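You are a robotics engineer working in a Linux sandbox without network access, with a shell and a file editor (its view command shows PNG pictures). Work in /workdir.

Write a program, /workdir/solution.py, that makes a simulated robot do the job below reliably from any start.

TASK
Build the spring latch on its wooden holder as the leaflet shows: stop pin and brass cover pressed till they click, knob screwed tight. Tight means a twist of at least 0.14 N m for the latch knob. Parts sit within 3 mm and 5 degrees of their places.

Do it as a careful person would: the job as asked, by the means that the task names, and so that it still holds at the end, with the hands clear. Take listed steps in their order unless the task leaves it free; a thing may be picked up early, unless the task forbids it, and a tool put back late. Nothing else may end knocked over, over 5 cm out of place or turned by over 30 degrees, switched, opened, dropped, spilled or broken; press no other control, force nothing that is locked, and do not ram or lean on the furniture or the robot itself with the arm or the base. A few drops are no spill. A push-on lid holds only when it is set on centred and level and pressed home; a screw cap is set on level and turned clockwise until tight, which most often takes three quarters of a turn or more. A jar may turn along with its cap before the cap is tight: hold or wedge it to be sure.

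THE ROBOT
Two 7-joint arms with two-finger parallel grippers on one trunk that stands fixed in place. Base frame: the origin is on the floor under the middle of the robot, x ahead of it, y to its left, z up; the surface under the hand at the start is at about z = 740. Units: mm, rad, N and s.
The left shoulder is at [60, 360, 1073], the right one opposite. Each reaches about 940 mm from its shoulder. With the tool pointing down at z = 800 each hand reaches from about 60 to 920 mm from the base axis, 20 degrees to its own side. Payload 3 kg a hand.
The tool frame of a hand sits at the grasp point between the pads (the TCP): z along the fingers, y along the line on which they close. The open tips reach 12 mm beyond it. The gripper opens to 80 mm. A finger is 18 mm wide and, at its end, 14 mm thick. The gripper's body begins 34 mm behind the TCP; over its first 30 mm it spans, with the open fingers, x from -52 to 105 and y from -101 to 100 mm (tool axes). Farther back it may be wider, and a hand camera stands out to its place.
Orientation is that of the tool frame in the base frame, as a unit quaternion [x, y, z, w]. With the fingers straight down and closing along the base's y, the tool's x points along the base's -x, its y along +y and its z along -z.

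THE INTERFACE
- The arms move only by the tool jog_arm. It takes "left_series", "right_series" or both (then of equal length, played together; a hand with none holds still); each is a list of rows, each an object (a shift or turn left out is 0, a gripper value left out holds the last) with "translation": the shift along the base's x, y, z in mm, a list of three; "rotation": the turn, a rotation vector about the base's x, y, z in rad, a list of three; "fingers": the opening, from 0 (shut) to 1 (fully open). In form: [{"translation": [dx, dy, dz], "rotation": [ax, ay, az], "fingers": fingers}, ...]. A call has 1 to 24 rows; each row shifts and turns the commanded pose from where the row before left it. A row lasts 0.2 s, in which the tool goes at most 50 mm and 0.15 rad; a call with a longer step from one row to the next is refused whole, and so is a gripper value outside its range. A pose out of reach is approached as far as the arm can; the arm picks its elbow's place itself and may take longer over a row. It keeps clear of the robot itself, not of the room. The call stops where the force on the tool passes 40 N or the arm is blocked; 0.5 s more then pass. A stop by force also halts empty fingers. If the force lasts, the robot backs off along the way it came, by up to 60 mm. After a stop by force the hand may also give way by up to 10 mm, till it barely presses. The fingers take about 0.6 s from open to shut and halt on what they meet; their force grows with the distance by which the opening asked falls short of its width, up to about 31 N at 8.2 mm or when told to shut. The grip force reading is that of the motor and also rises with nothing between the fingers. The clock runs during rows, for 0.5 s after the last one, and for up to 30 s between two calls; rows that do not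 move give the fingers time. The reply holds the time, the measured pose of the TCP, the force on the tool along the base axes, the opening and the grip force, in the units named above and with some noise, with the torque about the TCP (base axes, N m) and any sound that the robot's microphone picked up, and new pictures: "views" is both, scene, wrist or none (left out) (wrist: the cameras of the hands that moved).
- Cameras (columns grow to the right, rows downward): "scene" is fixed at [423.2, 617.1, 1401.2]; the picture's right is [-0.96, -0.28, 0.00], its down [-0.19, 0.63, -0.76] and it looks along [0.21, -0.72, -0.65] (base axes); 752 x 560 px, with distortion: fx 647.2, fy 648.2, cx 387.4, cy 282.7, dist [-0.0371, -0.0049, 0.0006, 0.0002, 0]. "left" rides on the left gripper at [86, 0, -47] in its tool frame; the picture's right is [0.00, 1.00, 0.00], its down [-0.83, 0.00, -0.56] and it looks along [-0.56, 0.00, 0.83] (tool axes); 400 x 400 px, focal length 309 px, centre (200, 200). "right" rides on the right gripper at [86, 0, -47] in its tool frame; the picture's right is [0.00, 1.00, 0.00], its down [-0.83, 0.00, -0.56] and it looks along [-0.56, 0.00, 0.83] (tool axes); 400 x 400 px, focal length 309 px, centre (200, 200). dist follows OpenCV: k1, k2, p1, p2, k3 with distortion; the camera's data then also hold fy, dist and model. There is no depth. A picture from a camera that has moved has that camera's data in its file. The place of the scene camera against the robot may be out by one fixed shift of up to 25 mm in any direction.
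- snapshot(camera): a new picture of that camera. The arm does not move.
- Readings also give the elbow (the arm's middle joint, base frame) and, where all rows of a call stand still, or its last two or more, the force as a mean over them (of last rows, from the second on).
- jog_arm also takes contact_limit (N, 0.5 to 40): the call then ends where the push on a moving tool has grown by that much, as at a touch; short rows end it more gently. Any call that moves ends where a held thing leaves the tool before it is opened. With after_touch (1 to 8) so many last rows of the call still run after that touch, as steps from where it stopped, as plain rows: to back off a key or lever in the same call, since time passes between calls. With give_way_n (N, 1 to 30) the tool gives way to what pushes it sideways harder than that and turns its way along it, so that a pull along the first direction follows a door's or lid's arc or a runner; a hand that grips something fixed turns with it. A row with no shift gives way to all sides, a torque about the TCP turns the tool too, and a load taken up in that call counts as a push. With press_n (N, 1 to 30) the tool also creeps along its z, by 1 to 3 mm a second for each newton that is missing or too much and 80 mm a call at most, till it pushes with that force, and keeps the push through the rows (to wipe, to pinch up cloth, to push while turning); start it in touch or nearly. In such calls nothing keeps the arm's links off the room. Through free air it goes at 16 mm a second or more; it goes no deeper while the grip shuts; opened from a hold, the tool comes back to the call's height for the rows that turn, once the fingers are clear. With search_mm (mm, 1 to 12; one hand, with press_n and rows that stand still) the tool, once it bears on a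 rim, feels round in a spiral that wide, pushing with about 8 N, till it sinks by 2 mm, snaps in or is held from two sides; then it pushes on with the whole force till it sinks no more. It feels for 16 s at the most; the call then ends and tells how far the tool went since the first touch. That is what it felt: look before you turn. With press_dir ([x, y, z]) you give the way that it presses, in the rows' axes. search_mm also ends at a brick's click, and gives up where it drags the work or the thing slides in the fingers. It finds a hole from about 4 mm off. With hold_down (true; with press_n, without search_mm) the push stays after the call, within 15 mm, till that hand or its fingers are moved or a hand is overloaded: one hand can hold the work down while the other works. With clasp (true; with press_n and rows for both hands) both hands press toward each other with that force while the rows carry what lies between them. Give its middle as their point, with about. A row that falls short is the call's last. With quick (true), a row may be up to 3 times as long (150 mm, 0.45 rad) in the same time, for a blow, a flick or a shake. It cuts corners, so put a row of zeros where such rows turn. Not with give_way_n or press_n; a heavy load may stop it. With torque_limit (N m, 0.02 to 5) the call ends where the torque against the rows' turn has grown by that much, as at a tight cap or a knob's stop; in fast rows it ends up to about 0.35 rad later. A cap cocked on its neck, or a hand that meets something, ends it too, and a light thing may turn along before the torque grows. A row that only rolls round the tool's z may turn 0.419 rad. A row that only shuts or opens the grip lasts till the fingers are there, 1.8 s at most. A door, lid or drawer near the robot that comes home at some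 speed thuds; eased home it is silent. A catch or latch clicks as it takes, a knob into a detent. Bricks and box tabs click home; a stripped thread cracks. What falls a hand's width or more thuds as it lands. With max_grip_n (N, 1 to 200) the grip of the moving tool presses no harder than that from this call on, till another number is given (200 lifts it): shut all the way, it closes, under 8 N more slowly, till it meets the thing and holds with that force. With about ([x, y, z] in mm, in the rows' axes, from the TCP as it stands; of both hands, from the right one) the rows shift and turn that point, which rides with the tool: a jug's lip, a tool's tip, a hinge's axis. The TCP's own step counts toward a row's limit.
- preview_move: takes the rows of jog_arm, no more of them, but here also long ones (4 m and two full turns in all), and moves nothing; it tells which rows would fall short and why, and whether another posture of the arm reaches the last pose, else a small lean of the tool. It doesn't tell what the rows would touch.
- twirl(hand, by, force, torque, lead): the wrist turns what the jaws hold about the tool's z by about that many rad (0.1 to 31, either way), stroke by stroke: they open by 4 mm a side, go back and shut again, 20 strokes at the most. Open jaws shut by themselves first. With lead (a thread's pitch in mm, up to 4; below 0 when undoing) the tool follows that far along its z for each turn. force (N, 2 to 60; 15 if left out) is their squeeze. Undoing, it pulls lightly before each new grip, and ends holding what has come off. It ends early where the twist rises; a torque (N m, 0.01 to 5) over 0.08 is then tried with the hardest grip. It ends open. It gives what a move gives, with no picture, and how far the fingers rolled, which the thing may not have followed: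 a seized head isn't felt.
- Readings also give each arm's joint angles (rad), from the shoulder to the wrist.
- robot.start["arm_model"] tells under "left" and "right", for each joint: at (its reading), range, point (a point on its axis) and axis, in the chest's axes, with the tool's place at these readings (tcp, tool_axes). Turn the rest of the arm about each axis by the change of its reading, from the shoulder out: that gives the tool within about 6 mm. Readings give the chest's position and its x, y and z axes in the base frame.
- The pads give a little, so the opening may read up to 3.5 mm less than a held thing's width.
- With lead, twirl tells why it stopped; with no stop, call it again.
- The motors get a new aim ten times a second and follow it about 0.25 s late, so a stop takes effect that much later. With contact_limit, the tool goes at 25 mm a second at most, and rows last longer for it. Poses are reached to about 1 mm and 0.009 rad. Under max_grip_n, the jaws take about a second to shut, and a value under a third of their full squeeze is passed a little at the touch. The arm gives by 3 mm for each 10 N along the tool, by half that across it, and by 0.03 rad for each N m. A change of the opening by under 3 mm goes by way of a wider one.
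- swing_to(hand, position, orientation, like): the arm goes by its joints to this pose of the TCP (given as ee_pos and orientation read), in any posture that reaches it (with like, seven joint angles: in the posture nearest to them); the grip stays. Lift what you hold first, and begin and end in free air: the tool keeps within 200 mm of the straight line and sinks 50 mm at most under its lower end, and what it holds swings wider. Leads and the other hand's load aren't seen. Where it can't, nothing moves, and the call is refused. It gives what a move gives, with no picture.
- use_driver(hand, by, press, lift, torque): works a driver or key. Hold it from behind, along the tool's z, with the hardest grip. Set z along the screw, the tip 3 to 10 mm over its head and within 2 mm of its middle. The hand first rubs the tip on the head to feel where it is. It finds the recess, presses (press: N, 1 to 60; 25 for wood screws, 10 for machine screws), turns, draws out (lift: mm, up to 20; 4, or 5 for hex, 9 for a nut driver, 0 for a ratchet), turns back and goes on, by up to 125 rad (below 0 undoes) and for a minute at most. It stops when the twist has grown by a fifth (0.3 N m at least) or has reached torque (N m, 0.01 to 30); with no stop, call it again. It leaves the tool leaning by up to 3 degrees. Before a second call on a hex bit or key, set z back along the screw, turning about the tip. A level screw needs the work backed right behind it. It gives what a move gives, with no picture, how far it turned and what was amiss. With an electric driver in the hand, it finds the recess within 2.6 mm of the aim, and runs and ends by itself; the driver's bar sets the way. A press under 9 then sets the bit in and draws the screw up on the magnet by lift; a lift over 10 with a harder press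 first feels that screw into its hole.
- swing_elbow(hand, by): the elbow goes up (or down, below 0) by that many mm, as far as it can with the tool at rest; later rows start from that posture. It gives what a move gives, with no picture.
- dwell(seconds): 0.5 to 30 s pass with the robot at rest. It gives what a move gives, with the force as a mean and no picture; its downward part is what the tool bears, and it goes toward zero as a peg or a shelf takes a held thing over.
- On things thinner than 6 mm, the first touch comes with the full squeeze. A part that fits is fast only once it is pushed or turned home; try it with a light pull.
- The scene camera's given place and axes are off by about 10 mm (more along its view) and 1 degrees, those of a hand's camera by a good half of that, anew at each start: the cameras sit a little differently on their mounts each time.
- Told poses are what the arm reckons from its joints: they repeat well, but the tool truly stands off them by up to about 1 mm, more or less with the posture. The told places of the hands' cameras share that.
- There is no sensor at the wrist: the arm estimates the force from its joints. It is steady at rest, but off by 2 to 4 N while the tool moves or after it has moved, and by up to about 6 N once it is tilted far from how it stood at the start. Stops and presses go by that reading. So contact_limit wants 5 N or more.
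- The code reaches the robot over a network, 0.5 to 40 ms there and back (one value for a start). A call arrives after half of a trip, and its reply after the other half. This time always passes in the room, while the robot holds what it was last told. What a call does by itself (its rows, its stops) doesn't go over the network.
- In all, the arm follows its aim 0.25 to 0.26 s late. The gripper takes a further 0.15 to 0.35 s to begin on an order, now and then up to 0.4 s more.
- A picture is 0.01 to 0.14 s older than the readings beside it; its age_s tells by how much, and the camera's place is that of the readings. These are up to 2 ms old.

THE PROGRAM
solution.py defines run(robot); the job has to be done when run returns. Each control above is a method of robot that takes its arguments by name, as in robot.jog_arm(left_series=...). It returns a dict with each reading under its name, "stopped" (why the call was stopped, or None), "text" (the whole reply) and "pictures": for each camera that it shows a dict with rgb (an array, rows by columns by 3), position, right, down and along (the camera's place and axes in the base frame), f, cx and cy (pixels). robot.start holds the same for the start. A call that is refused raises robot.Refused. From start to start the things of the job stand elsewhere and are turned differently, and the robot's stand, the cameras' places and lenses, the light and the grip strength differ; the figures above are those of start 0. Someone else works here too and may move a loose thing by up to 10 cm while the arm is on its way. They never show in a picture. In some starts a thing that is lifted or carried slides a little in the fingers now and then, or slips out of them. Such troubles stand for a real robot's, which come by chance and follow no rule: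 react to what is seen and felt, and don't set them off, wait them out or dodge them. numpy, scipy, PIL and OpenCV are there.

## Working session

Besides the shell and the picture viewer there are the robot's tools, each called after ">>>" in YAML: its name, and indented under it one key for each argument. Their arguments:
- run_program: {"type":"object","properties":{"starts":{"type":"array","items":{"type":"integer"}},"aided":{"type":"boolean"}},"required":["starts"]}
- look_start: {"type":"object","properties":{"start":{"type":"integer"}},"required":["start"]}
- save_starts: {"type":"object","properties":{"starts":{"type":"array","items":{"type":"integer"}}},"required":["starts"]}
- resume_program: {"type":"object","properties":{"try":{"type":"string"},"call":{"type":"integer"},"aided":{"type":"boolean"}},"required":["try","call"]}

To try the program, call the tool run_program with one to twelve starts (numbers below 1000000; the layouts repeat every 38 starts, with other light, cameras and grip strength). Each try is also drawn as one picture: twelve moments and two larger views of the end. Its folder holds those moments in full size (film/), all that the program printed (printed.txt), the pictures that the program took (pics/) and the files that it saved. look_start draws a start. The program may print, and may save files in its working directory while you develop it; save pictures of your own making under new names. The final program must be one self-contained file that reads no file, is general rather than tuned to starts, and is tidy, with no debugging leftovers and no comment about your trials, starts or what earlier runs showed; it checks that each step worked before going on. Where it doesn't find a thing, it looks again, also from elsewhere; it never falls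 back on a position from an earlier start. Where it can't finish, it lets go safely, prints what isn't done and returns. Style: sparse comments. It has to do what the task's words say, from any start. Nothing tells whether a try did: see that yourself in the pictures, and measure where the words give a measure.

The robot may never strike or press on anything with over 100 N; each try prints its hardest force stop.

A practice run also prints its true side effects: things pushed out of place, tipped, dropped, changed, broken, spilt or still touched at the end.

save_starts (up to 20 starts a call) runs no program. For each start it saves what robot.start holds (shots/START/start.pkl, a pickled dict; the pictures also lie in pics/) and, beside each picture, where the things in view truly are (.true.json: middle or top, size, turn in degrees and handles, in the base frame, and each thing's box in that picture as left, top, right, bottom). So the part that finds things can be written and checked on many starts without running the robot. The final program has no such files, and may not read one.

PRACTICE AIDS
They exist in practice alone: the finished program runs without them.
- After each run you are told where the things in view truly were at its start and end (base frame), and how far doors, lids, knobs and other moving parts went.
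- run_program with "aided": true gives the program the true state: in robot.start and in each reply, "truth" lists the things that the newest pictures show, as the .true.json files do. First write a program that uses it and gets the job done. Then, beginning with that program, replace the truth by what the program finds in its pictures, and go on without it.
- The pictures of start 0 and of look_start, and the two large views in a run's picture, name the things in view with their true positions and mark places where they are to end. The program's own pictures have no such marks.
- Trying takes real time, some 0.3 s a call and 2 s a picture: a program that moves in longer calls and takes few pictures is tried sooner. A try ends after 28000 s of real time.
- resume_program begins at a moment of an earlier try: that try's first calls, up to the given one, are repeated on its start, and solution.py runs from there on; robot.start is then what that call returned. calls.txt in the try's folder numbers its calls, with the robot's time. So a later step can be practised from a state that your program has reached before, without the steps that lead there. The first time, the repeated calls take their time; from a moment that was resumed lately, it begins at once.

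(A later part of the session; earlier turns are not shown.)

View /workdir/dev/v.png

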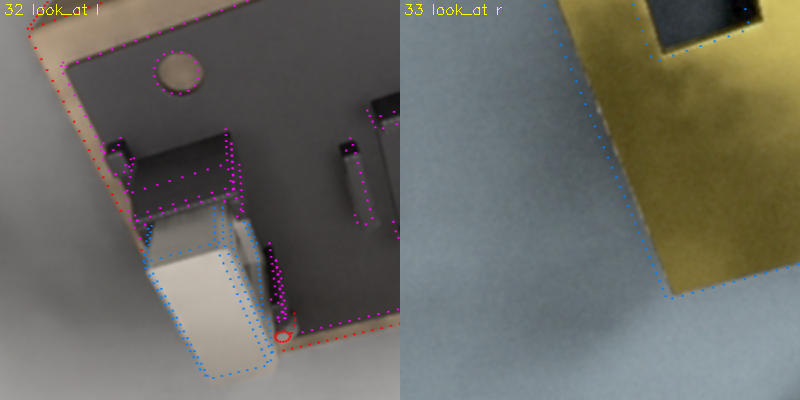

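```bash
cd /workdir; wc src/*.py; cat src/a_geom.py src/b_parts.py
```

```text
  171   874  7005 src/a_geom.py
  127  1021  7196 src/b_parts.py
  408  2778 21472 src/c_vision.py
  172   842  7196 src/d_arm.py
  166  1085  8670 src/e_plan.py
  154   890  7686 src/f_job.py
  440  2258 21089 src/g_job.py
 1638  9748 80314 total
import copy
import itertools
from collections import namedtuple
from contextlib import suppress
from functools import cached_property, lru_cache

import cv2
import numpy as np
from scipy.spatial.transform import Rotation

TABLE = 740.0
inv = np.linalg.inv
norm = np.linalg.norm


# ---------------------------------------------------------------- geometry

def move(x=0.0, y=0.0, z=0.0):
    T = np.eye(4)
    T[:3, 3] = x, y, z
    return T


def turn(x=0.0, y=0.0, z=0.0):
    """Turn by a rotation vector given in degrees."""
    T = np.eye(4)
    T[:3, :3] = cv2.Rodrigues(np.radians([x, y, z]))[0]
    return T


def nudge(d):
    return move(*d[:3]) @ turn(*d[3:6])


def about(point, T):
    return move(*point) @ T @ move(*-np.asarray(point, float))


def apply(T, P):
    return np.asarray(P, float) @ T[:3, :3].T + T[:3, 3]


def rotvec(T):
    return np.degrees(Rotation.from_matrix(T[:3, :3]).as_rotvec())


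def yaw_of(T):
    return np.degrees(np.arctan2(T[1, 0], T[0, 0]))


def wrap(angle):
    return (angle + 180) % 360 - 180


def unit(v):
    return v / (norm(v, axis=-1, keepdims=True) + 1e-12)


def mirrored(solids, xs=(1, -1), ys=(1, -1)):
    return [np.array(s) * (x, y, 1) for s in solids for x in xs for y in ys]


def box(x0, x1, y0, y1, z0, z1):
    return np.array([[(x0, y0, z), (x1, y0, z), (x1, y1, z), (x0, y1, z)] for z in (z0, z1)], float)


def level(x0, x1, y0, y1, z):
    return box(x0, x1, y0, y1, z, z)[0]


def square(x, y, z, mid=0.0):
    """A rectangle across the x axis, with half sides y and z, centred at height mid."""
    return np.array([(x, -y, mid - z), (x, y, mid - z), (x, y, mid + z), (x, -y, mid + z)], float)


def circle(r, z, x=0.0, y=0.0, n=24):
    a = np.arange(n) * 2 * np.pi / n
    return np.c_[x + r * np.cos(a), y + r * np.sin(a), np.full(n, float(z))]


def lathe(profile, x=0.0, y=0.0, n=24):
    return np.array([circle(r, z, x, y, n) for r, z in profile])


class Shape:
    """Convex solids, each a stack of rings, and marks: (ring, outward normal) drawn on a face."""

    def __init__(self, solids, marks=(), step=2.0, creases=True):
        self.solids = [np.array(s, float) for s in solids]
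        edges, planes, self.first = [], [], []
        for rings in self.solids:
            mid = rings.mean((0, 1))
            ahead = np.roll(rings, -1, 1)
            side = unit(np.cross(ahead[1:] - rings[:-1], rings[1:] - ahead[:-1]))
            side *= np.sign((side * (rings[1:] + ahead[:-1] - 2 * mid)).sum(-1, keepdims=True))
            caps = [unit(np.cross(r - r.mean(0), a - r.mean(0)).sum(0)) for r, a in zip(rings[[0, -1]], ahead[[0, -1]])]
            caps = [c * np.sign(c @ (r[0] - mid)) for c, r in zip(caps, rings[[0, -1]])]
            n = rings.shape[1]
            faces = np.concatenate([np.tile(caps[0], (1, n, 1)), side, np.tile(caps[1], (1, n, 1))])
            edges.append(np.stack([rings, ahead, faces[:-1], faces[1:]], 2).reshape(-1, 4, 3))
            edges.append(np.stack([rings[:-1], rings[1:], side, np.roll(side, 1, 1)], 2).reshape(-1, 4, 3))
            normals = np.vstack([side.reshape(-1, 3), caps])
            self.first.append(len(planes))
            planes.extend(np.c_[normals, -(rings.reshape(-1, 3) @ normals.T).max(0)])
        self.planes = np.array(planes)
        edges = np.concatenate(edges)
        sharp = ((edges[:, 2] * edges[:, 3]).sum(1) < 0.9) & creases
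        for ring, normal in marks:
            ring = np.array(ring, float)
            normal = np.tile(normal, (len(ring), 1))
            edges = np.concatenate([edges, np.stack([ring, np.roll(ring, -1, 0), normal, normal], 1)])
        is_mark = np.arange(len(edges)) >= len(sharp)
        sharp = np.r_[sharp, np.ones(len(edges) - len(sharp), bool)]
        length = norm(edges[:, 1] - edges[:, 0], axis=1)
        count = np.maximum(1, np.round(length / step)).astype(int)
        index = np.repeat(np.arange(len(edges)), count)
        part = np.concatenate([(np.arange(c) + 0.5) / c for c in count])
        a, b, self.n1, self.n2 = edges[index].transpose(1, 0, 2)
        self.points, self.tangents = a + (b - a) * part[:, None], unit(b - a)
        self.sharp, self.is_mark, self.length = sharp[index], is_mark[index], (length / count)[index]
        self.corners = np.vstack([s.reshape(-1, 3) for s in self.solids])
        self.centre = (self.corners.min(0) + self.corners.max(0)) / 2
        self.radius = norm(self.corners - self.centre, axis=1).max()

    def hides(self, P, eye, grow=-0.05):
        """Which of the points P are hidden from eye by this shape (all in its own frame)."""
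        at = P @ self.planes[:, :3].T + self.planes[:, 3] - grow
        rate = (eye - P) @ self.planes[:, :3].T
        t = -at / np.where(np.abs(rate) < 1e-9, 1e-9, rate)
        enter = np.maximum.reduceat(np.where(rate <= -1e-9, t, 0), self.first, 1)
        leave = np.minimum.reduceat(np.where(rate > -1e-9, t, 1), self.first, 1)
        return (np.maximum(enter, 0) < np.minimum(leave, 1)).any(1)

    def distance(self, P):
        """A lower bound of the distance from the points P to the shape; below 0 inside."""
        return np.maximum.reduceat(P @ self.planes[:, :3].T + self.planes[:, 3], self.first, 1).min(1)

    def seen(self, eye):
        """The edge points that show from eye, and which of them lie on an outline."""
        ray = unit(eye - self.points)
        f1, f2 = (ray * self.n1).sum(1), (ray * self.n2).sum(1)
        outline = (f1 > 0) != (f2 > 0)
        index = np.flatnonzero(outline | (self.sharp & (np.minimum(f1, f2) > 0.1)))
        lifted = self.points[index] + 0.15 * unit(self.n1[index] + self.n2[index])
        index = index[~self.hides(lifted, eye)]
        return index, outline[index]

    @lru_cache(maxsize=None)
    def template(self, azimuth, elevation):
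        """Points on edges, their tangents, points inside and points just outside, seen from that direction."""
        ray = apply(turn(z=azimuth) @ turn(y=-elevation), (1, 0, 0))
        eye = self.centre + 300 * ray
        index, outline = self.seen(eye)
        out = self.n1[index] + self.n2[index]
        out = unit(out - np.outer(out @ ray, ray))
        weight = self.length[index] * norm(np.cross(self.tangents[index], ray), axis=1) * np.where(outline, 1, 0.5)

        def spread(points, weights, n):
            total = np.cumsum(weights + 1e-9)
            return points[np.searchsorted(total, (np.arange(n) + 0.5) / n * total[-1])]

        def covered(points):
            return self.hides(2 * points - eye, eye)

        points = self.points[index]
        inside = points + (self.centre - points) * (np.arange(len(index)) % 4 / 5)[:, None] - 2 * out
        outside = points + 4.5 * out
        chosen = spread(index, weight, 60)
        return np.vstack([self.points[chosen], self.points[chosen] + self.tangents[chosen],
                          spread(inside, weight * covered(inside), 30),
                          spread(outside, weight * ~covered(outside), 30)]).astype(np.float32)


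# ---------------------------------------------------------------- the things

UP = (0, 0, 1)
DOWN = turn(y=180)
ALONG_X = turn(y=90)
FLIP = turn(z=180)


class Kind:
    """A sort of thing: its shape, what it is made of, its turns onto itself and the ways it can lie."""

    def __init__(self, name, shape, material, twins=(np.eye(4),), rests=()):
        self.name, self.shape, self.material, self.twins = name, shape, material, list(twins)
        self.rests, self.grips = [self.resting(R) for R in (np.eye(4), *rests)], []
        self.round, self.screen = len(self.twins) > 8, shape

    def resting(self, R):
        corners = apply(R, self.shape.corners)
        return move(*-apply(R, self.shape.centre)[:2], -corners[:, 2].min()) @ R

    def yaws(self, rest, step):
        period = next((a for a in (15, 90, 180) if self.alike(rest, turn(z=a) @ rest)), 360)
        return np.arange(0, period, step)

    def alike(self, a, b, degrees=1.0):
        return any(norm(rotvec(inv(a @ twin) @ b)) < degrees for twin in self.twins)

    def hold(self, spot, width, leans, across=0, cost=0.0, depths=(0, 4, 7.5)):
        """Adds grips (cost, tool in the thing's frame, width) on a spot, closing along y turned by across degrees."""
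        sides = (0,) if self.alike(np.eye(4), FLIP) else (0, 180)
        for side, lean, depth, edge in itertools.product(sides, leans, depths, (0, 4.5, -4.5)):
            tool = move(*spot) @ turn(z=across + side) @ DOWN @ turn(y=lean) @ move(edge, 0, -depth)
            self.grips.append((cost + 0.1 * depth + 0.1 * abs(edge), tool, width))


def round_about(axis):
    return [turn(**{axis: angle}) for angle in range(0, 360, 15)]


def post_rings():
    return [level(33.7, 50.3, 13.5, y, z) for y, z in ((16.4, 3), (16.4, 15.1), (14.5, 18.8))]


HOLDER = Kind("wooden holder", Shape(
    [box(-59.6, 59.6, -41.9, 41.9, 0, 18.2)]
    + [lathe([(3, 18.2), (3, 23), (1.5, 27.3)], s * 38, s * 28, 16) for s in (1, -1)]
    + mirrored([box(-11.5, 11.5, 41.9, 63.6, 0, 3), lathe([(4.5, 3), (4.5, 5.9)], 0, 54.2, 16)], xs=(1,))), "wood",
    [np.eye(4), FLIP])
PLATE = Kind("plate", Shape(
    [box(-55, 55, -35, 35, 0, 3), box(-29.7, 11, -11.9, 11.9, 3, 4.7), box(14.7, 17.3, -7.9, 7.9, 3, 7.5)]
    + mirrored([box(-29.7, 11, 11.9, 14.1, 3, 10.8)], xs=(1,))
    + mirrored([post_rings(), box(33.7, 35.55, 9.1, 13.5, 3, 18.8), box(48.5, 50.3, 9.1, 13.5, 3, 18.8),
                box(50.8, 53.9, 16.5, 20.9, 3, 7.9)]),
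    [(circle(3.65, 3, x, y, 16), UP) for x in (38, -38) for y in (28, -28)]), "dark")
GUIDE = Kind("guide", Shape(
    [[square(-6, 12.1, 12.1), square(-5, 13, 13), square(5, 13, 13), square(6, 12.1, 12.1)]],
    [(square(s * 6, 8.1, 8.1), (s, 0, 0)) for s in (1, -1)], step=1.5), "nylon",
    [turn(x=a) @ F for a in (0, 90, 180, 270) for F in (np.eye(4), FLIP)], [ALONG_X])
SPRING = Kind("spring", Shape([apply(ALONG_X, lathe([(11, -23), (11, 23)]))], step=1.5), "coils",
              [R @ F for R in round_about("x") for F in (np.eye(4), FLIP)], [ALONG_X])
BAR = Kind("bar", Shape(
    [[square(-80, 3.2, 3.2), square(-75.4, 6, 6), square(71.7, 6, 6), square(80, 3.2, 3.2)]],
    [(circle(r, 6 * s, x, 0, 16), (0, 0, s)) for x, r in ((-67.9, 3.2), (17.4, 3.45)) for s in (1, -1)]), "steel",
    [np.eye(4), turn(x=180)], [turn(x=90)])
PIN = Kind("stop pin", Shape([lathe([(6.9, 6.2), (6.9, 18.4), (5.4, 20)]), lathe([(1.7, 0), (2.55, 1.5), (2.55, 6.2)], n=16)],
                             step=1), "brass", round_about("z"), [ALONG_X, turn(y=180)])
COVER = Kind("cover", Shape(
    [box(-50, 50, -18.8, 18.8, 26, 28)] + mirrored([box(-50, 50, 16.8, 18.8, 0, 26)], xs=(1,)),
    [(level(-4.2, 33.8, -7.2, 7.2, 28), UP)]), "brass", rests=[turn(x=90), turn(x=-90), turn(x=180)])
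KNOB = Kind("knob", Shape([lathe([(5.9, 20.1), (13.8, 24.3), (13.8, 34.6), (9, 38.6), (0.5, 40)], n=32),
                           lathe([(5.9, 5.9), (5.9, 20.1)]), lathe([(0.5, 0), (2.7, 1.8), (2.7, 5.9)], n=16)],
                          step=1, creases=False), "dark", round_about("z"), [turn(y=66), ALONG_X, turn(y=178)])
BOARD = Kind("knob board", Shape([box(-50, 50, -28, 28, 0, 18)],
                                 [(circle(6.7, 18, -24.2), UP), (circle(3.45, 18, 26.1), UP)]), "wood")
LEAFLET = Kind("leaflet", Shape([[level(-210, 210, 0, 3, 0), level(-210, 210, 135, 138, 265)]], step=6), "paper")
NEIGHBOUR = Shape([box(330, 780, 45, 300, 0, 44), [level(770, 1000, 105, 300, 0), level(900, 1000, 105, 300, 265)]], step=10)
WORK_ROOM = Shape([box(-100, 100, -75, 75, 0, 60), box(0, 235, -35, 35, 0, 60)], step=10)
LEFT_SIDE = Shape([[level(-400, 15, -300, 300, 60), level(-400, 75, -300, 300, 400)]], step=30)
RIGHT_SIDE = Shape([box(0, 400, -300, 300, 60, 400)], step=30)
SOCKET = move(26.1, 0, 12.1)
BAR_PLACE, PIN_PLACE, KNOB_PLACE = move(5.2, 0, 16), move(-67.9, 0, -0.2), move(17.4, 0, 0.1)
COVER.screen = Shape([box(-50, -4.2, -18.8, 18.8, 26, 28), box(33.8, 50, -18.8, 18.8, 26, 28)]
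                     + mirrored([box(-50, 50, 7.2, 18.8, 26, 28), COVER.shape.solids[1]], xs=(1,)))

LEANS = (0, 12, -12, 22, -22, 32, -32)
STEEP = LEANS + (40, -40, 45, -45, 90, -90)
ANY = STEEP + tuple(s * a for a in (52, 66, 78, 105, 120, 135, 143, 150, 165) for s in (1, -1)) + (180,)
SKEWS = [turn(x=x) @ turn(z=z) for x in (0, 8, -8, 16, -16) for z in (0, 15, -15, 30, -30)]
PLATE.hold((-2, 0, 8.3), 28.3, LEANS, depths=(7.5, 9))
for x in (42, -42):
    PLATE.hold((x, 0, 11), 32.6, LEANS, cost=4, depths=(4, 7.5))
GUIDE.hold((0, 0, 8.5), 25.5, STEEP, depths=(7.5,))
GUIDE.hold((0, 0, 11), 25.5, STEEP, cost=1.5, depths=(7.5,))
GUIDE.hold((0, 0, 8.5), 11.7, LEANS, across=90, cost=0.6, depths=(7.5,))
SPRING.hold((0, 0, 0), 21.6, STEEP, depths=(8.5,))
for x in (12, -12):
    SPRING.hold((x, 0, 0), 21.6, LEANS, cost=2, depths=(8.5,))
SPRING.hold((0, 0, 0), 45.5, STEEP, across=90, cost=3, depths=(4, 7.5))
for x, cost in ((60, 0), (0, 1), (30, 1.5), (-30, 1.5), (-60, 2)):
    BAR.hold((x, 0, 0), 11.8, LEANS, cost=cost, depths=(7.5, 9))
for x in (0, 18, -18, 36, -36):
    COVER.hold((x, 0, 20), 37.5, LEANS, cost=abs(x) / 18)
PIN.hold((0, 0, 13), 13.5, ANY)
KNOB.hold((0, 0, 29.3), 27.6, ANY)


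@lru_cache(maxsize=None)
def hand(width):
    """The room that the gripper takes up, in the tool frame."""
    w = width / 2
    finger = [box(-8.8, 8.8, w, w + 14.3, -6, 12.3),
              [level(-9, 9, w + a, w + b, z) for a, b, z in ((8, 15, -6), (12, 27, -21), (12, 27, -36))]]
    return Shape(mirrored(finger, xs=(1,)) + [box(-33, 33, -101, 101, -110, -35), box(-53, 0, -50, 50, -200, -43),
                                               box(0, 99, -45, 45, -120, -48), box(0, 53, -50, 50, -200, -120)], step=4)


@lru_cache(maxsize=None)
def fingers(width):
    """Both fingers in the tool frame."""
    def finger(near, far):
        return [level(-x, x, width / 2 + a, width / 2 + b, z) for x, a, b, z in zip((6.1, 8.8, 8.8), near, far, (11.7, 9, -5.7))]

    pad, back = finger((0, 0, 0), (9.3, 9.1, 8.1)), finger((9.3, 9.1, 8.1), (13.6, 13.8, 14.6))
    shank = [back[-1]] + [level(-8.8, 8.8, width / 2 + 15, width / 2 + 26, z) for z in (-20.8, -36)]
    return Shape(mirrored([pad, back, shank[:2], shank[1:]], xs=(1,)), step=1.5)
```

```bash
cd /workdir; cat src/d_arm.py src/e_plan.py
```

```text
# ---------------------------------------------------------------- moving

STILL = {"translation": [0, 0, 0]}


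class Setback(Exception):
    """A step went wrong in a way that a new look and another try may mend."""


class Stuck(Exception):
    """The job can't be finished."""


def lean_of(T):
    """The turn (degrees) that takes straight down onto the tool's z."""
    return unit(np.cross((0, 0, -1), T[:3, 2])) * np.degrees(np.arccos(np.clip(-T[2, 2], -1, 1)))


def rows_between(poses):
    return [{"translation": (b[:3, 3] - a[:3, 3]).tolist(), "rotation": np.radians(rotvec(b @ inv(a))).tolist()}
            for a, b in zip(poses, poses[1:])]


def steps(a, b, n):
    shift, rotation = b[:3, 3] - a[:3, 3], rotvec(b @ inv(a))
    return [move(*shift * k / n) @ about(a[:3, 3], turn(*rotation * k / n)) @ a for k in range(n + 1)]


def divide(poses, mm, degrees):
    """The same way in steps that are no longer than this."""
    way = [poses[0]]
    for a, b in zip(poses, poses[1:]):
        length = max(norm(b[:3, 3] - a[:3, 3]) / mm, norm(rotvec(b @ inv(a))) / degrees)
        way += steps(a, b, max(1, int(np.ceil(length))))[1:]
    return way


class Arm:
    def __init__(self, robot, side, readings):
        self.robot, self.side, self.readings = robot, side, readings
        self.sign = 1 if side == "left" else -1
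        self.shoulder = np.add(robot.start["chest position"], robot.start["arm_model"][side]["point"][0])
        self.camera = Camera()
        self.load = self.in_hand = self.as_seen = self.grip_width = self.taken_at = None
        self.anchored, self.heard = False, ""

    @property
    def pose(self):
        T = move(*self.readings[self.side + "_ee_pos"])
        T[:3, :3] = Rotation.from_quat(self.readings[self.side + "_orientation"]).as_matrix()
        return T

    @property
    def width(self):
        return self.readings[self.side + "_width"]

    @property
    def force(self):
        return np.array(self.readings[self.side + "_force"])

    @property
    def clicked(self):
        return "snap" in self.heard or "click" in self.heard

    def wrist(self, T):
        """For tool poses: about where the wrist's middle is, and the last joint's angle in degrees."""
        z = T[..., :3, 2]
        inward = unit((self.shoulder - T[..., :3, 3]) * (1, 1, 0))
        inward = unit(inward - z * (inward * z).sum(-1, keepdims=True))
        across = np.cross(z, inward)
        offset = unit(inward + 0.8 * across * across[..., 2:])
        angle = -self.sign * np.degrees(np.arctan2((np.cross(offset, T[..., :3, 0]) * z).sum(-1), (offset * T[..., :3, 0]).sum(-1)))
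        return T[..., :3, 3] - 207 * z + 88 * offset, wrap(angle + 45) - 45

    def strain(self, T):
        """How awkward tool poses are for this arm; infinite where they are out of reach."""
        wrist, angle = self.wrist(T)
        span = norm(wrist - self.shoulder, axis=-1)
        lean = np.degrees(np.arccos(np.clip(-T[..., 2, 2], -1, 1)))
        cost = lean / 15 + abs(angle + 20) / 300 + 1.5 * ramp(span, 680, 714) + span / 1000 + ramp(abs(angle + 45), 135, 160)
        return np.where((span < 714) & (abs(angle + 45) < 160) & (lean < 54), cost, np.inf)

    def heading(self, T, angle):
        """The tool's yaw, with as many full turns as suit that angle of the last joint."""
        yaw = yaw_of(turn(*-lean_of(T)) @ T @ DOWN)
        near = np.degrees(np.arctan2(*(T[:3, 3] - self.shoulder)[1::-1])) + self.sign * angle
        return near + wrap(yaw - near)

    def sweep(self, a, b):
        """Poses from a to b that turn the wrist the way round that its last joint allows."""
        ends = np.array([np.r_[T[:3, 3], lean_of(T), self.heading(T, self.wrist(T)[1])] for T in (a, b)])
        change = ends[1] - ends[0]
        n = 1 + int(max(norm(change[:3]) / 130, norm(change[3:6]) / 25, abs(change[6]) / 40))
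        return [move(*s[:3]) @ turn(*s[3:6]) @ turn(z=s[6]) @ DOWN for s in np.linspace(*ends, n + 1)]

    def reaches(self, poses):
        poses = [self.pose] + list(poses)
        keep = np.unique(np.linspace(0, len(poses) - 1, 25).round().astype(int))
        try:
            reply = self.robot.preview_move(**{self.side + "_series": rows_between([poses[k] for k in keep])})
        except self.robot.Refused:
            return False
        return "fall short" not in reply["text"]

    def note(self, reply):
        self.readings.update(reply)
        self.heard += str(reply.get("heard") or "")
        if self.load and (self.width < self.grip_width - 3 or "left the tool" in str(reply["stopped"])):
            lost, pose = self.load, self.pose @ self.in_hand
            lost.pose, lost.sure = move(z=TABLE - lowest(lost.shape, pose)) @ pose, False
            self.load = None
            self.jog([STILL])
            self.open(self.grip_width + 6)
            raise Setback(f"the {lost.kind.name} slipped out of the fingers")
        return reply

    def jog(self, rows, **options):
        for k in range(0, len(rows), 24):
            reply = self.note(self.robot.jog_arm(**{self.side + "_series": rows[k:k + 24]}, **options))
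            if reply["stopped"]:
                break
        return reply

    def follow(self, poses, speed=45):
        """Goes through free air, speed mm a row at most."""
        if self.load:
            speed = min(speed, 30)
        reply = self.jog(rows_between(divide([self.pose, *poses], speed, 8)))
        if reply["stopped"]:
            raise Setback(f"the {self.side} arm was stopped on its way")
        if norm(self.pose[:3, 3] - poses[-1][:3, 3]) > 4:
            self.jog(rows_between(divide([self.pose, poses[-1]], speed, 8)))

    def settle(self, target, within=0.25):
        for _ in range(5):
            if norm(self.pose[:2, 3] - target[:2, 3]) < within and norm(rotvec(target @ inv(self.pose))) < 0.5:
                break
            self.follow([target])

    def feel(self, target, speed=3, limit=7):
        """Goes slowly to the target; tells whether it met something on the way."""
        return bool(self.jog(rows_between(divide([self.pose, target], speed, 2)), contact_limit=limit)["stopped"])

    def press(self, force, rows=4, **options):
        return self.jog([STILL] * rows, press_n=force, press_dir=[0, 0, -1], **options)

    def roll(self, degrees, **options):
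        n = int(abs(degrees) / 8) + 1
        self.jog([{"rotation": [0, 0, np.radians(degrees) / n]}] * n + [STILL] * 2, **options)

    def rise(self, height, speed=20):
        self.follow([move(z=height) @ self.pose], speed)

    def open(self, width):
        self.load, self.anchored = None, False
        self.jog([{"fingers": min(width / 80, 1)}])

    def shut(self, force=60):
        self.jog([{"fingers": 0}], max_grip_n=force)
        self.jog([STILL])

    def view(self, picture):
        tool = np.eye(4)
        tool[:3, :3] = Rotation.from_matrix(np.array([picture[k] for k in ("right", "down", "along")]).T).as_matrix()
        tool = tool @ inv(MOUNT)
        tool[:3, 3] = self.pose[:3, 3]
        return View(self.camera, picture, tool, self.width)

    def look(self):
        return self.view(self.jog([STILL], views="wrist")["pictures"][self.side])


# ---------------------------------------------------------------- planning

Plan = namedtuple("Plan", "cost arm take opening skew leave grip width")


class Thing:
    def __init__(self, kind, pose=None):
        self.kind, self.shape, self.pose = kind, kind.shape, pose
        self.sure, self.known, self.placed = pose is not None, False, False

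    @property
    def centre(self):
        return apply(self.pose, self.shape.centre)


def gap(a, pose_a, b, pose_b, enough=15.0):
    """About how far apart two shapes are, up to enough."""
    least = enough
    if norm(apply(pose_a, a.centre) - apply(pose_b, b.centre)) < a.radius + b.radius + enough:
        for one, other, T in ((a, b, inv(pose_b) @ pose_a), (b, a, inv(pose_a) @ pose_b)):
            P = apply(T, one.points)
            P = P[((P > other.corners.min(0) - enough) & (P < other.corners.max(0) + enough)).all(1)]
            least = min(least, other.distance(P).min()) if len(P) else least
    return least


def lowest(shape, T):
    return (shape.corners @ T[..., 2, :3, None])[..., 0].min(-1) + T[..., 2, 3]


class Table:
    """What is known of the things on the table, and the ways among them."""

    def __init__(self):
        self.things, self.walls, self.bounds = [], [], None

    def loose(self, *apart):
        return [t for t in self.things if t not in apart and t.pose is not None and not t.placed and t.kind is not BOARD]

    def without(self, things):
        table = copy.copy(self)
        table.things = [t for t in self.things if t not in things]
        return table

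    def obstacles(self, *apart):
        return [(t.shape, t.pose) for t in self.things if t not in apart and t.pose is not None] + self.walls

    def room(self, arm, tool, width, thing=None, keep_out=()):
        """How much the hand and wrist have to spare at this pose."""
        wrist = arm.wrist(tool)[0]
        least = wrist[2] - TABLE - 70
        for shape, pose in self.obstacles(thing) + list(keep_out):
            if least > -1:
                least = min(least, gap(hand(width), tool, shape, pose), shape.distance(apply(inv(pose), [wrist]))[0] - 65)
        return least

    def raised(self, tool, load=None, in_hand=None):
        """The pose straight above from which the hand and its load pass over everything."""
        low = min(lowest(hand(80), tool), lowest(load.shape, tool @ in_hand) if load else np.inf)
        top = max([TABLE + 44] + [apply(t.pose, t.shape.corners)[:, 2].max() for t in self.things
                                  if t is not load and t.pose is not None])
        return move(z=max(0, top + 10 - low)) @ tool

    def route(self, arm, start, end, load=None, in_hand=None):
        """Poses up from start, over the things and down to end; None if the leaflet is in every way."""
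        a, b = self.raised(start, load, in_hand), self.raised(end, load, in_hand)
        for pull in (0, 60, 140):
            c, d = (move(*unit((arm.shoulder - T[:3, 3]) * (1, 1, 0)) * pull) @ T for T in (a, b))
            poses = [self.raised(T, load, in_hand) for T in [a] * bool(pull) + arm.sweep(c, d) + [b] * bool(pull)]
            between = divide(poses, 40, 12)[1:-1]
            if all(gap(shape, T @ offset, *wall) > 4 for T in between for wall in self.walls
                   for shape, offset in [(hand(50), np.eye(4))] + ([(load.shape, in_hand)] if load else [])):
                return poses + [end]
        return None

    def spots(self, thing, rests, keep_out):
        """Free poses for the thing on the table, those with room round them and near the middle first."""
        obstacles = self.obstacles(thing) + keep_out
        low, high = self.bounds
        P = np.array([(x, y, TABLE + 3) for x in np.arange(low[0], high[0], 10) for y in np.arange(low[1], high[1], 10)])
        room = np.min([shape.distance(apply(inv(pose), P)) for shape, pose in obstacles]
                      + [(P[:, :2] - low).min(1), (high - P[:, :2]).min(1)], 0)
        cost = norm(P[:, :2] - (560, 0), axis=1) / 200 + norm(P - thing.centre, axis=1) / 600 - np.minimum(room - thing.shape.radius, 45) / 20
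        places = []
        for _ in range(6):
            places.append(P[cost.argmin(), :2])
            cost[norm(P[:, :2] - places[-1], axis=1) < 70] = np.inf
        for rest, place in itertools.product(rests, places):
            for yaw in thing.kind.yaws(rest, 30):
                pose = move(*place, TABLE) @ turn(z=yaw) @ rest
                corners = apply(pose, thing.shape.corners)[:, :2]
                if (corners > low).all() and (corners < high).all() and all(gap(thing.shape, pose, *o) > 10 for o in obstacles):
                    yield pose


class Holds:
    """The grips with which the arms can hold a thing at one pose and along a way of offsets from it.

    With skew, the fingers may also come askew and turn the thing into line as they shut.
    """

    def __init__(self, table, arms, thing, pose, way=(), upright=False, only=None, keep_out=(), skew=False):
        self.table, self.arms, self.thing, self.pose, self.keep_out = table, arms, thing, pose, keep_out
        self.grips, self.way, self.known = thing.kind.grips, (np.eye(4), *way), {}
        self.skews = np.array(SKEWS[1:] if skew else SKEWS[:1])
        grips = np.array([grip for _, grip, _ in self.grips])
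        tools = pose @ np.array(thing.kind.twins) @ grips[:, None]
        bad = (abs(tools[..., 2, 1]) > 0.1) | (upright & (abs(grips[:, None, 0, 2:]).max(-1) > 0.01))
        bad = np.repeat(bad, len(self.skews), 1)
        self.tools = (tools[:, :, None] @ self.skews).reshape(len(grips), -1, 4, 4)
        bad |= np.array([lowest(hand(width + 8), tools) for (_, _, width), tools in zip(self.grips, self.tools)]) < TABLE + 0.6
        self.cost = np.full((len(arms), *bad.shape), np.inf)
        if all(gap(thing.shape, offset @ pose, t.shape, t.pose) > 4 for offset in way for t in table.loose(thing)):
            extra = np.resize([norm(rotvec(T) * (2, 1, 1)) / 10 for T in self.skews], bad.shape)
            for arm, cost in zip(arms, self.cost):
                if only in (None, arm):
                    cost[~bad] = np.max([arm.strain(offset @ self.tools[~bad]) for offset in self.way], 0) + extra[~bad]

    def room(self, arm, tool, width):
        return min(self.table.room(arm, offset @ tool, width, self.thing, self.keep_out) for offset in self.way)

    def openings(self, tool, width):
        if len(self.skews) == 1:
            return width + 12, width + 6
        return [opening for opening in np.arange(width + 12, 80, 6) if lowest(hand(opening), tool) > TABLE + 0.6
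                and gap(hand(opening), tool, self.thing.shape, self.pose) > 2][:1]

    def stands(self, a, g):
        """(cost, tool, opening, skew) for that arm and grip, the best first."""
        if (a, g) not in self.known:
            arm, cost, width, found = self.arms[a], self.cost[a, g], self.grips[g][2], []
            for k in np.argsort(cost)[:np.isfinite(cost).sum()]:
                if len(found) > 2 and cost[k] > found[0][0] + 0.5:
                    break
                tool = self.tools[g, k]
                shut = self.room(arm, tool, width)
                for narrow, opening in enumerate(self.openings(tool, width) if shut > -1 else ()):
                    room = self.room(arm, tool, opening)
                    if room > (0.4 if narrow else 2.5):
                        found.append((cost[k] + 0.5 * narrow + ramp(room, 4, 0) + ramp(shut, 1, -1), tool, opening,
                                      self.skews[k % len(self.skews)]))
                        break
                found.sort(key=lambda f: f[0])
            self.known[a, g] = found[:3]
        return self.known[a, g]

    def plans(self, goal, slack=0.7):
        """Ways to take the thing here and leave it at the goal's pose, the best first."""
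        bound = self.cost.min(2) + goal.cost.min(2) + [cost for cost, _, _ in self.grips]
        found = []
        for k in np.argsort(bound, axis=None)[:np.isfinite(bound).sum()]:
            a, g = np.unravel_index(k, bound.shape)
            if found and bound[a, g] > found[0].cost + slack:
                break
            cost, grip, width = self.grips[g]
            if self.stands(a, g):
                found += [Plan(cost + here[0] + there[0], self.arms[a], *here[1:], there[1], grip, width)
                          for here, there in itertools.product(self.stands(a, g), goal.stands(a, g))]
                found.sort(key=lambda plan: plan.cost)
        return found

    @property
    def possible(self):
        return any(self.stands(a, g) for a, g in np.argwhere(np.isfinite(self.cost.min(2))))
```

```bash
cd /workdir; cat src/f_job.py
```

```text
# ---------------------------------------------------------------- knowing the table

SURVEY = ((450, 300, -100, 50), (450, 100, -300, 50), (690, 100, -300, 80), (690, 300, -100, 80))
KIT = (BOARD, PLATE, COVER, BAR, KNOB, GUIDE, GUIDE, PIN, SPRING)


class Bench:
    """The two arms and what they have seen."""

    def __init__(self, robot):
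        self.robot, self.readings = robot, dict(robot.start)
        self.arms = [Arm(robot, side, self.readings) for side in ("left", "right")]
        self.table = Table()
        self.holder, self.kit = Thing(HOLDER), [Thing(kind) for kind in KIT]
        self.table.things = [self.holder] + self.kit
        self.tape = self.leaflet = None

    def others(self, thing):
        return [(t.kind.screen, t.pose) for t in self.table.things if t is not thing and t.sure]

    def make_way(self, arm):
        other = self.arms[arm is self.arms[0]]
        if not other.anchored:
            self.park(other)

    def go(self, arm, pose):
        self.make_way(arm)
        self.travel(arm, pose)

    def travel(self, arm, pose):
        route = self.table.route(arm, arm.pose, pose, arm.load, arm.in_hand)
        if not route:
            raise Setback("the leaflet is in the way")
        arm.follow(route)

    def park(self, arm):
        home = move(430, 360 * arm.sign, 1000) @ DOWN
        if norm(arm.pose[:3, 3] - home[:3, 3]) > 10:
            self.travel(arm, home)

    def survey(self, shift=(0, 0, 0)):
        views = []
        for x, *ys, width in SURVEY:
            goals = [move(*shift) @ move(x, y, 975) @ DOWN for y in ys]
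            n = max(len(divide([arm.pose, goal], 45, 8)) for arm, goal in zip(self.arms, goals))
            series = {arm.side + "_series": [dict(row, fingers=width / 80) for row in rows_between(steps(arm.pose, goal, n))]
                      + [STILL] * 2 for arm, goal in zip(self.arms, goals)}
            reply = self.robot.jog_arm(**series, views="wrist")
            self.readings.update(reply)
            views += [arm.view(reply["pictures"][arm.side]) for arm in self.arms]
        return views

    def get_bearings(self):
        """Finds how the cameras sit, the holder, the bounds of the work place and the parts."""
        views = []
        for shift in ((0, 0, 0), (-30, 40, -20), (-20, -50, 10)):
            views += self.survey(shift)
            own = [[v for v in views if v.camera is arm.camera] for arm in self.arms]
            quality = [find_mount(arm.camera, seen) for arm, seen in zip(self.arms, own)]
            for arm, seen in zip(self.arms, own):
                find_grey(arm.camera, seen)
            self.tape = find_tape(views)
            found = look_for(HOLDER, views, lambda P: (P[:, 0] > 400) & (P[:, 1] < self.tape - 50))
            if min(quality) > 0.35 and found and found[0][0] > 0.55:
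                break
        else:
            raise Stuck("the holder wasn't found")
        pose = found[0][1]
        self.holder.pose, self.holder.sure, self.holder.placed = pose if yaw_of(pose) < 0 else pose @ FLIP, True, True
        self.leaflet = find_leaflet(views, self.tape) @ move(y=-5)
        self.table.walls = [(LEAFLET.shape, self.leaflet), (NEIGHBOUR, move(y=self.tape, z=TABLE))]
        for arm, seen in zip(self.arms, own):
            self.tune(arm, seen)
        self.take_stock(views)
        P = np.vstack([apply(t.pose, t.shape.corners)[:, :2] for t in self.table.things if t.sure])
        self.table.bounds = P.min(0), np.array([P[:, 0].max(), self.tape - 25])

    def tune(self, arm, views):
        """Refines a camera's mount by close looks at the holder."""
        def refine():
            sights = [v for v in views if v.shows(apply(self.holder.pose, HOLDER.shape.corners)).mean() > 0.5]
            self.holder.pose = calibrate(arm.camera, views, sights, self.holder.pose)

        refine()
        for k in range(3):
            views.append(self.look_at(self.holder.centre, 85, [arm], views[len(views) - k:]))
        refine()

    def look_at(self, point, height, arms=None, unlike=()):
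        """A view of the point from whichever side a hand gets to best, other than those of the given views."""
        options = [(arm.strain(tool) + back / 40 + norm(tool[:3, 3] - arm.pose[:3, 3]) / 600, arm, tool)
                   for arm, yaw, back in itertools.product(arms or self.arms, range(0, 360, 20), (0, 30, 60, 100))
                   for tool in [move(*point[:2], TABLE + height) @ turn(z=yaw) @ move(54 - 0.68 * height - back) @ DOWN]]
        for cost, arm, tool in sorted(options, key=lambda o: o[0] + sum(max(0, o[2][:3, 0] @ v.tool[:3, 0] - 0.4) * 6 for v in unlike)):
            if np.isfinite(cost) and self.table.room(arm, tool, 80) > 8 and self.table.route(arm, arm.pose, tool):
                self.go(arm, tool)
                if arm.width < 75:
                    arm.open(80)
                return arm.look()
        raise Setback("no hand gets near enough to look")

    def in_work_place(self, P):
        x, y, _ = apply(inv(self.leaflet), P).T
        return (P[:, 0] > 330) & (P[:, 0] < 980) & (P[:, 1] < self.tape + 30) & ((y < 15) | (abs(x) > 210))

    def take_stock(self, views):
        """Looks in the views for the things whose places aren't known."""
        for kind in dict.fromkeys(t.kind for t in self.kit if not t.sure):
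            for sure, pose in look_for(kind, views, self.in_work_place, 3):
                wanted = [t for t in self.kit if t.kind is kind and not t.sure]
                on_tape = kind.material != "dark" and abs(apply(pose, kind.shape.centre)[1] - self.tape) < 15
                if wanted and sure > (0.7 if on_tape else 0.55) and self.in_work_place(pose[None, :3, 3])[0] and all(
                        gap(kind.shape, pose, *other) > -2 for other in self.others(None)):
                    wanted[0].pose, wanted[0].sure, wanted[0].known = pose, True, False

    def doubt(self, views):
        """Marks the loose things that the views don't show where they were."""
        for thing in self.table.loose(*(arm.load for arm in self.arms)):
            others = self.others(thing)
            rates = [rate(thing.kind, fit(thing.shape, thing.pose, [v], (2, 2, 0.5, 0.3, 0.3, 2), (4, 3, 2), others), v, others)[0]
                     for v in views if thing.sure and v.shows(apply(thing.pose, thing.shape.corners)).all()]
            if rates and max(rates) < 0.4:
                thing.sure = False

    def inspect(self, thing):
        """Makes out from two sides how the thing lies."""
        views = [self.look_at(thing.centre, 75 if thing.kind.round else 110)]
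        views.append(self.look_at(thing.centre, 75 if thing.kind.round else 110, unlike=views))
        if thing.kind.round:
            sure, pose = resolve(thing.kind, thing.centre, views, self.others(thing))
            thing.pose, thing.sure = (pose, True) if sure > 0.5 else (thing.pose, False)
        else:
            thing.sure = False
            self.take_stock(views)
        thing.known = thing.sure

    def search(self, thing):
        """Looks for a thing round where it was last, then over the whole table."""
        for shift in (None, (0, 0, 0), (-30, 60, -60), (-40, -60, -60)):
            if shift:
                for arm in self.arms:
                    self.park(arm)
                views = self.survey(shift)
            else:
                views = [] if thing.pose is None else [self.look_at(thing.centre, 200)]
            self.doubt(views)
            self.take_stock(views)
            if thing.sure:
                self.inspect(thing)
            if thing.sure:
                return
        raise Stuck(f"the {thing.kind.name} wasn't found")
```

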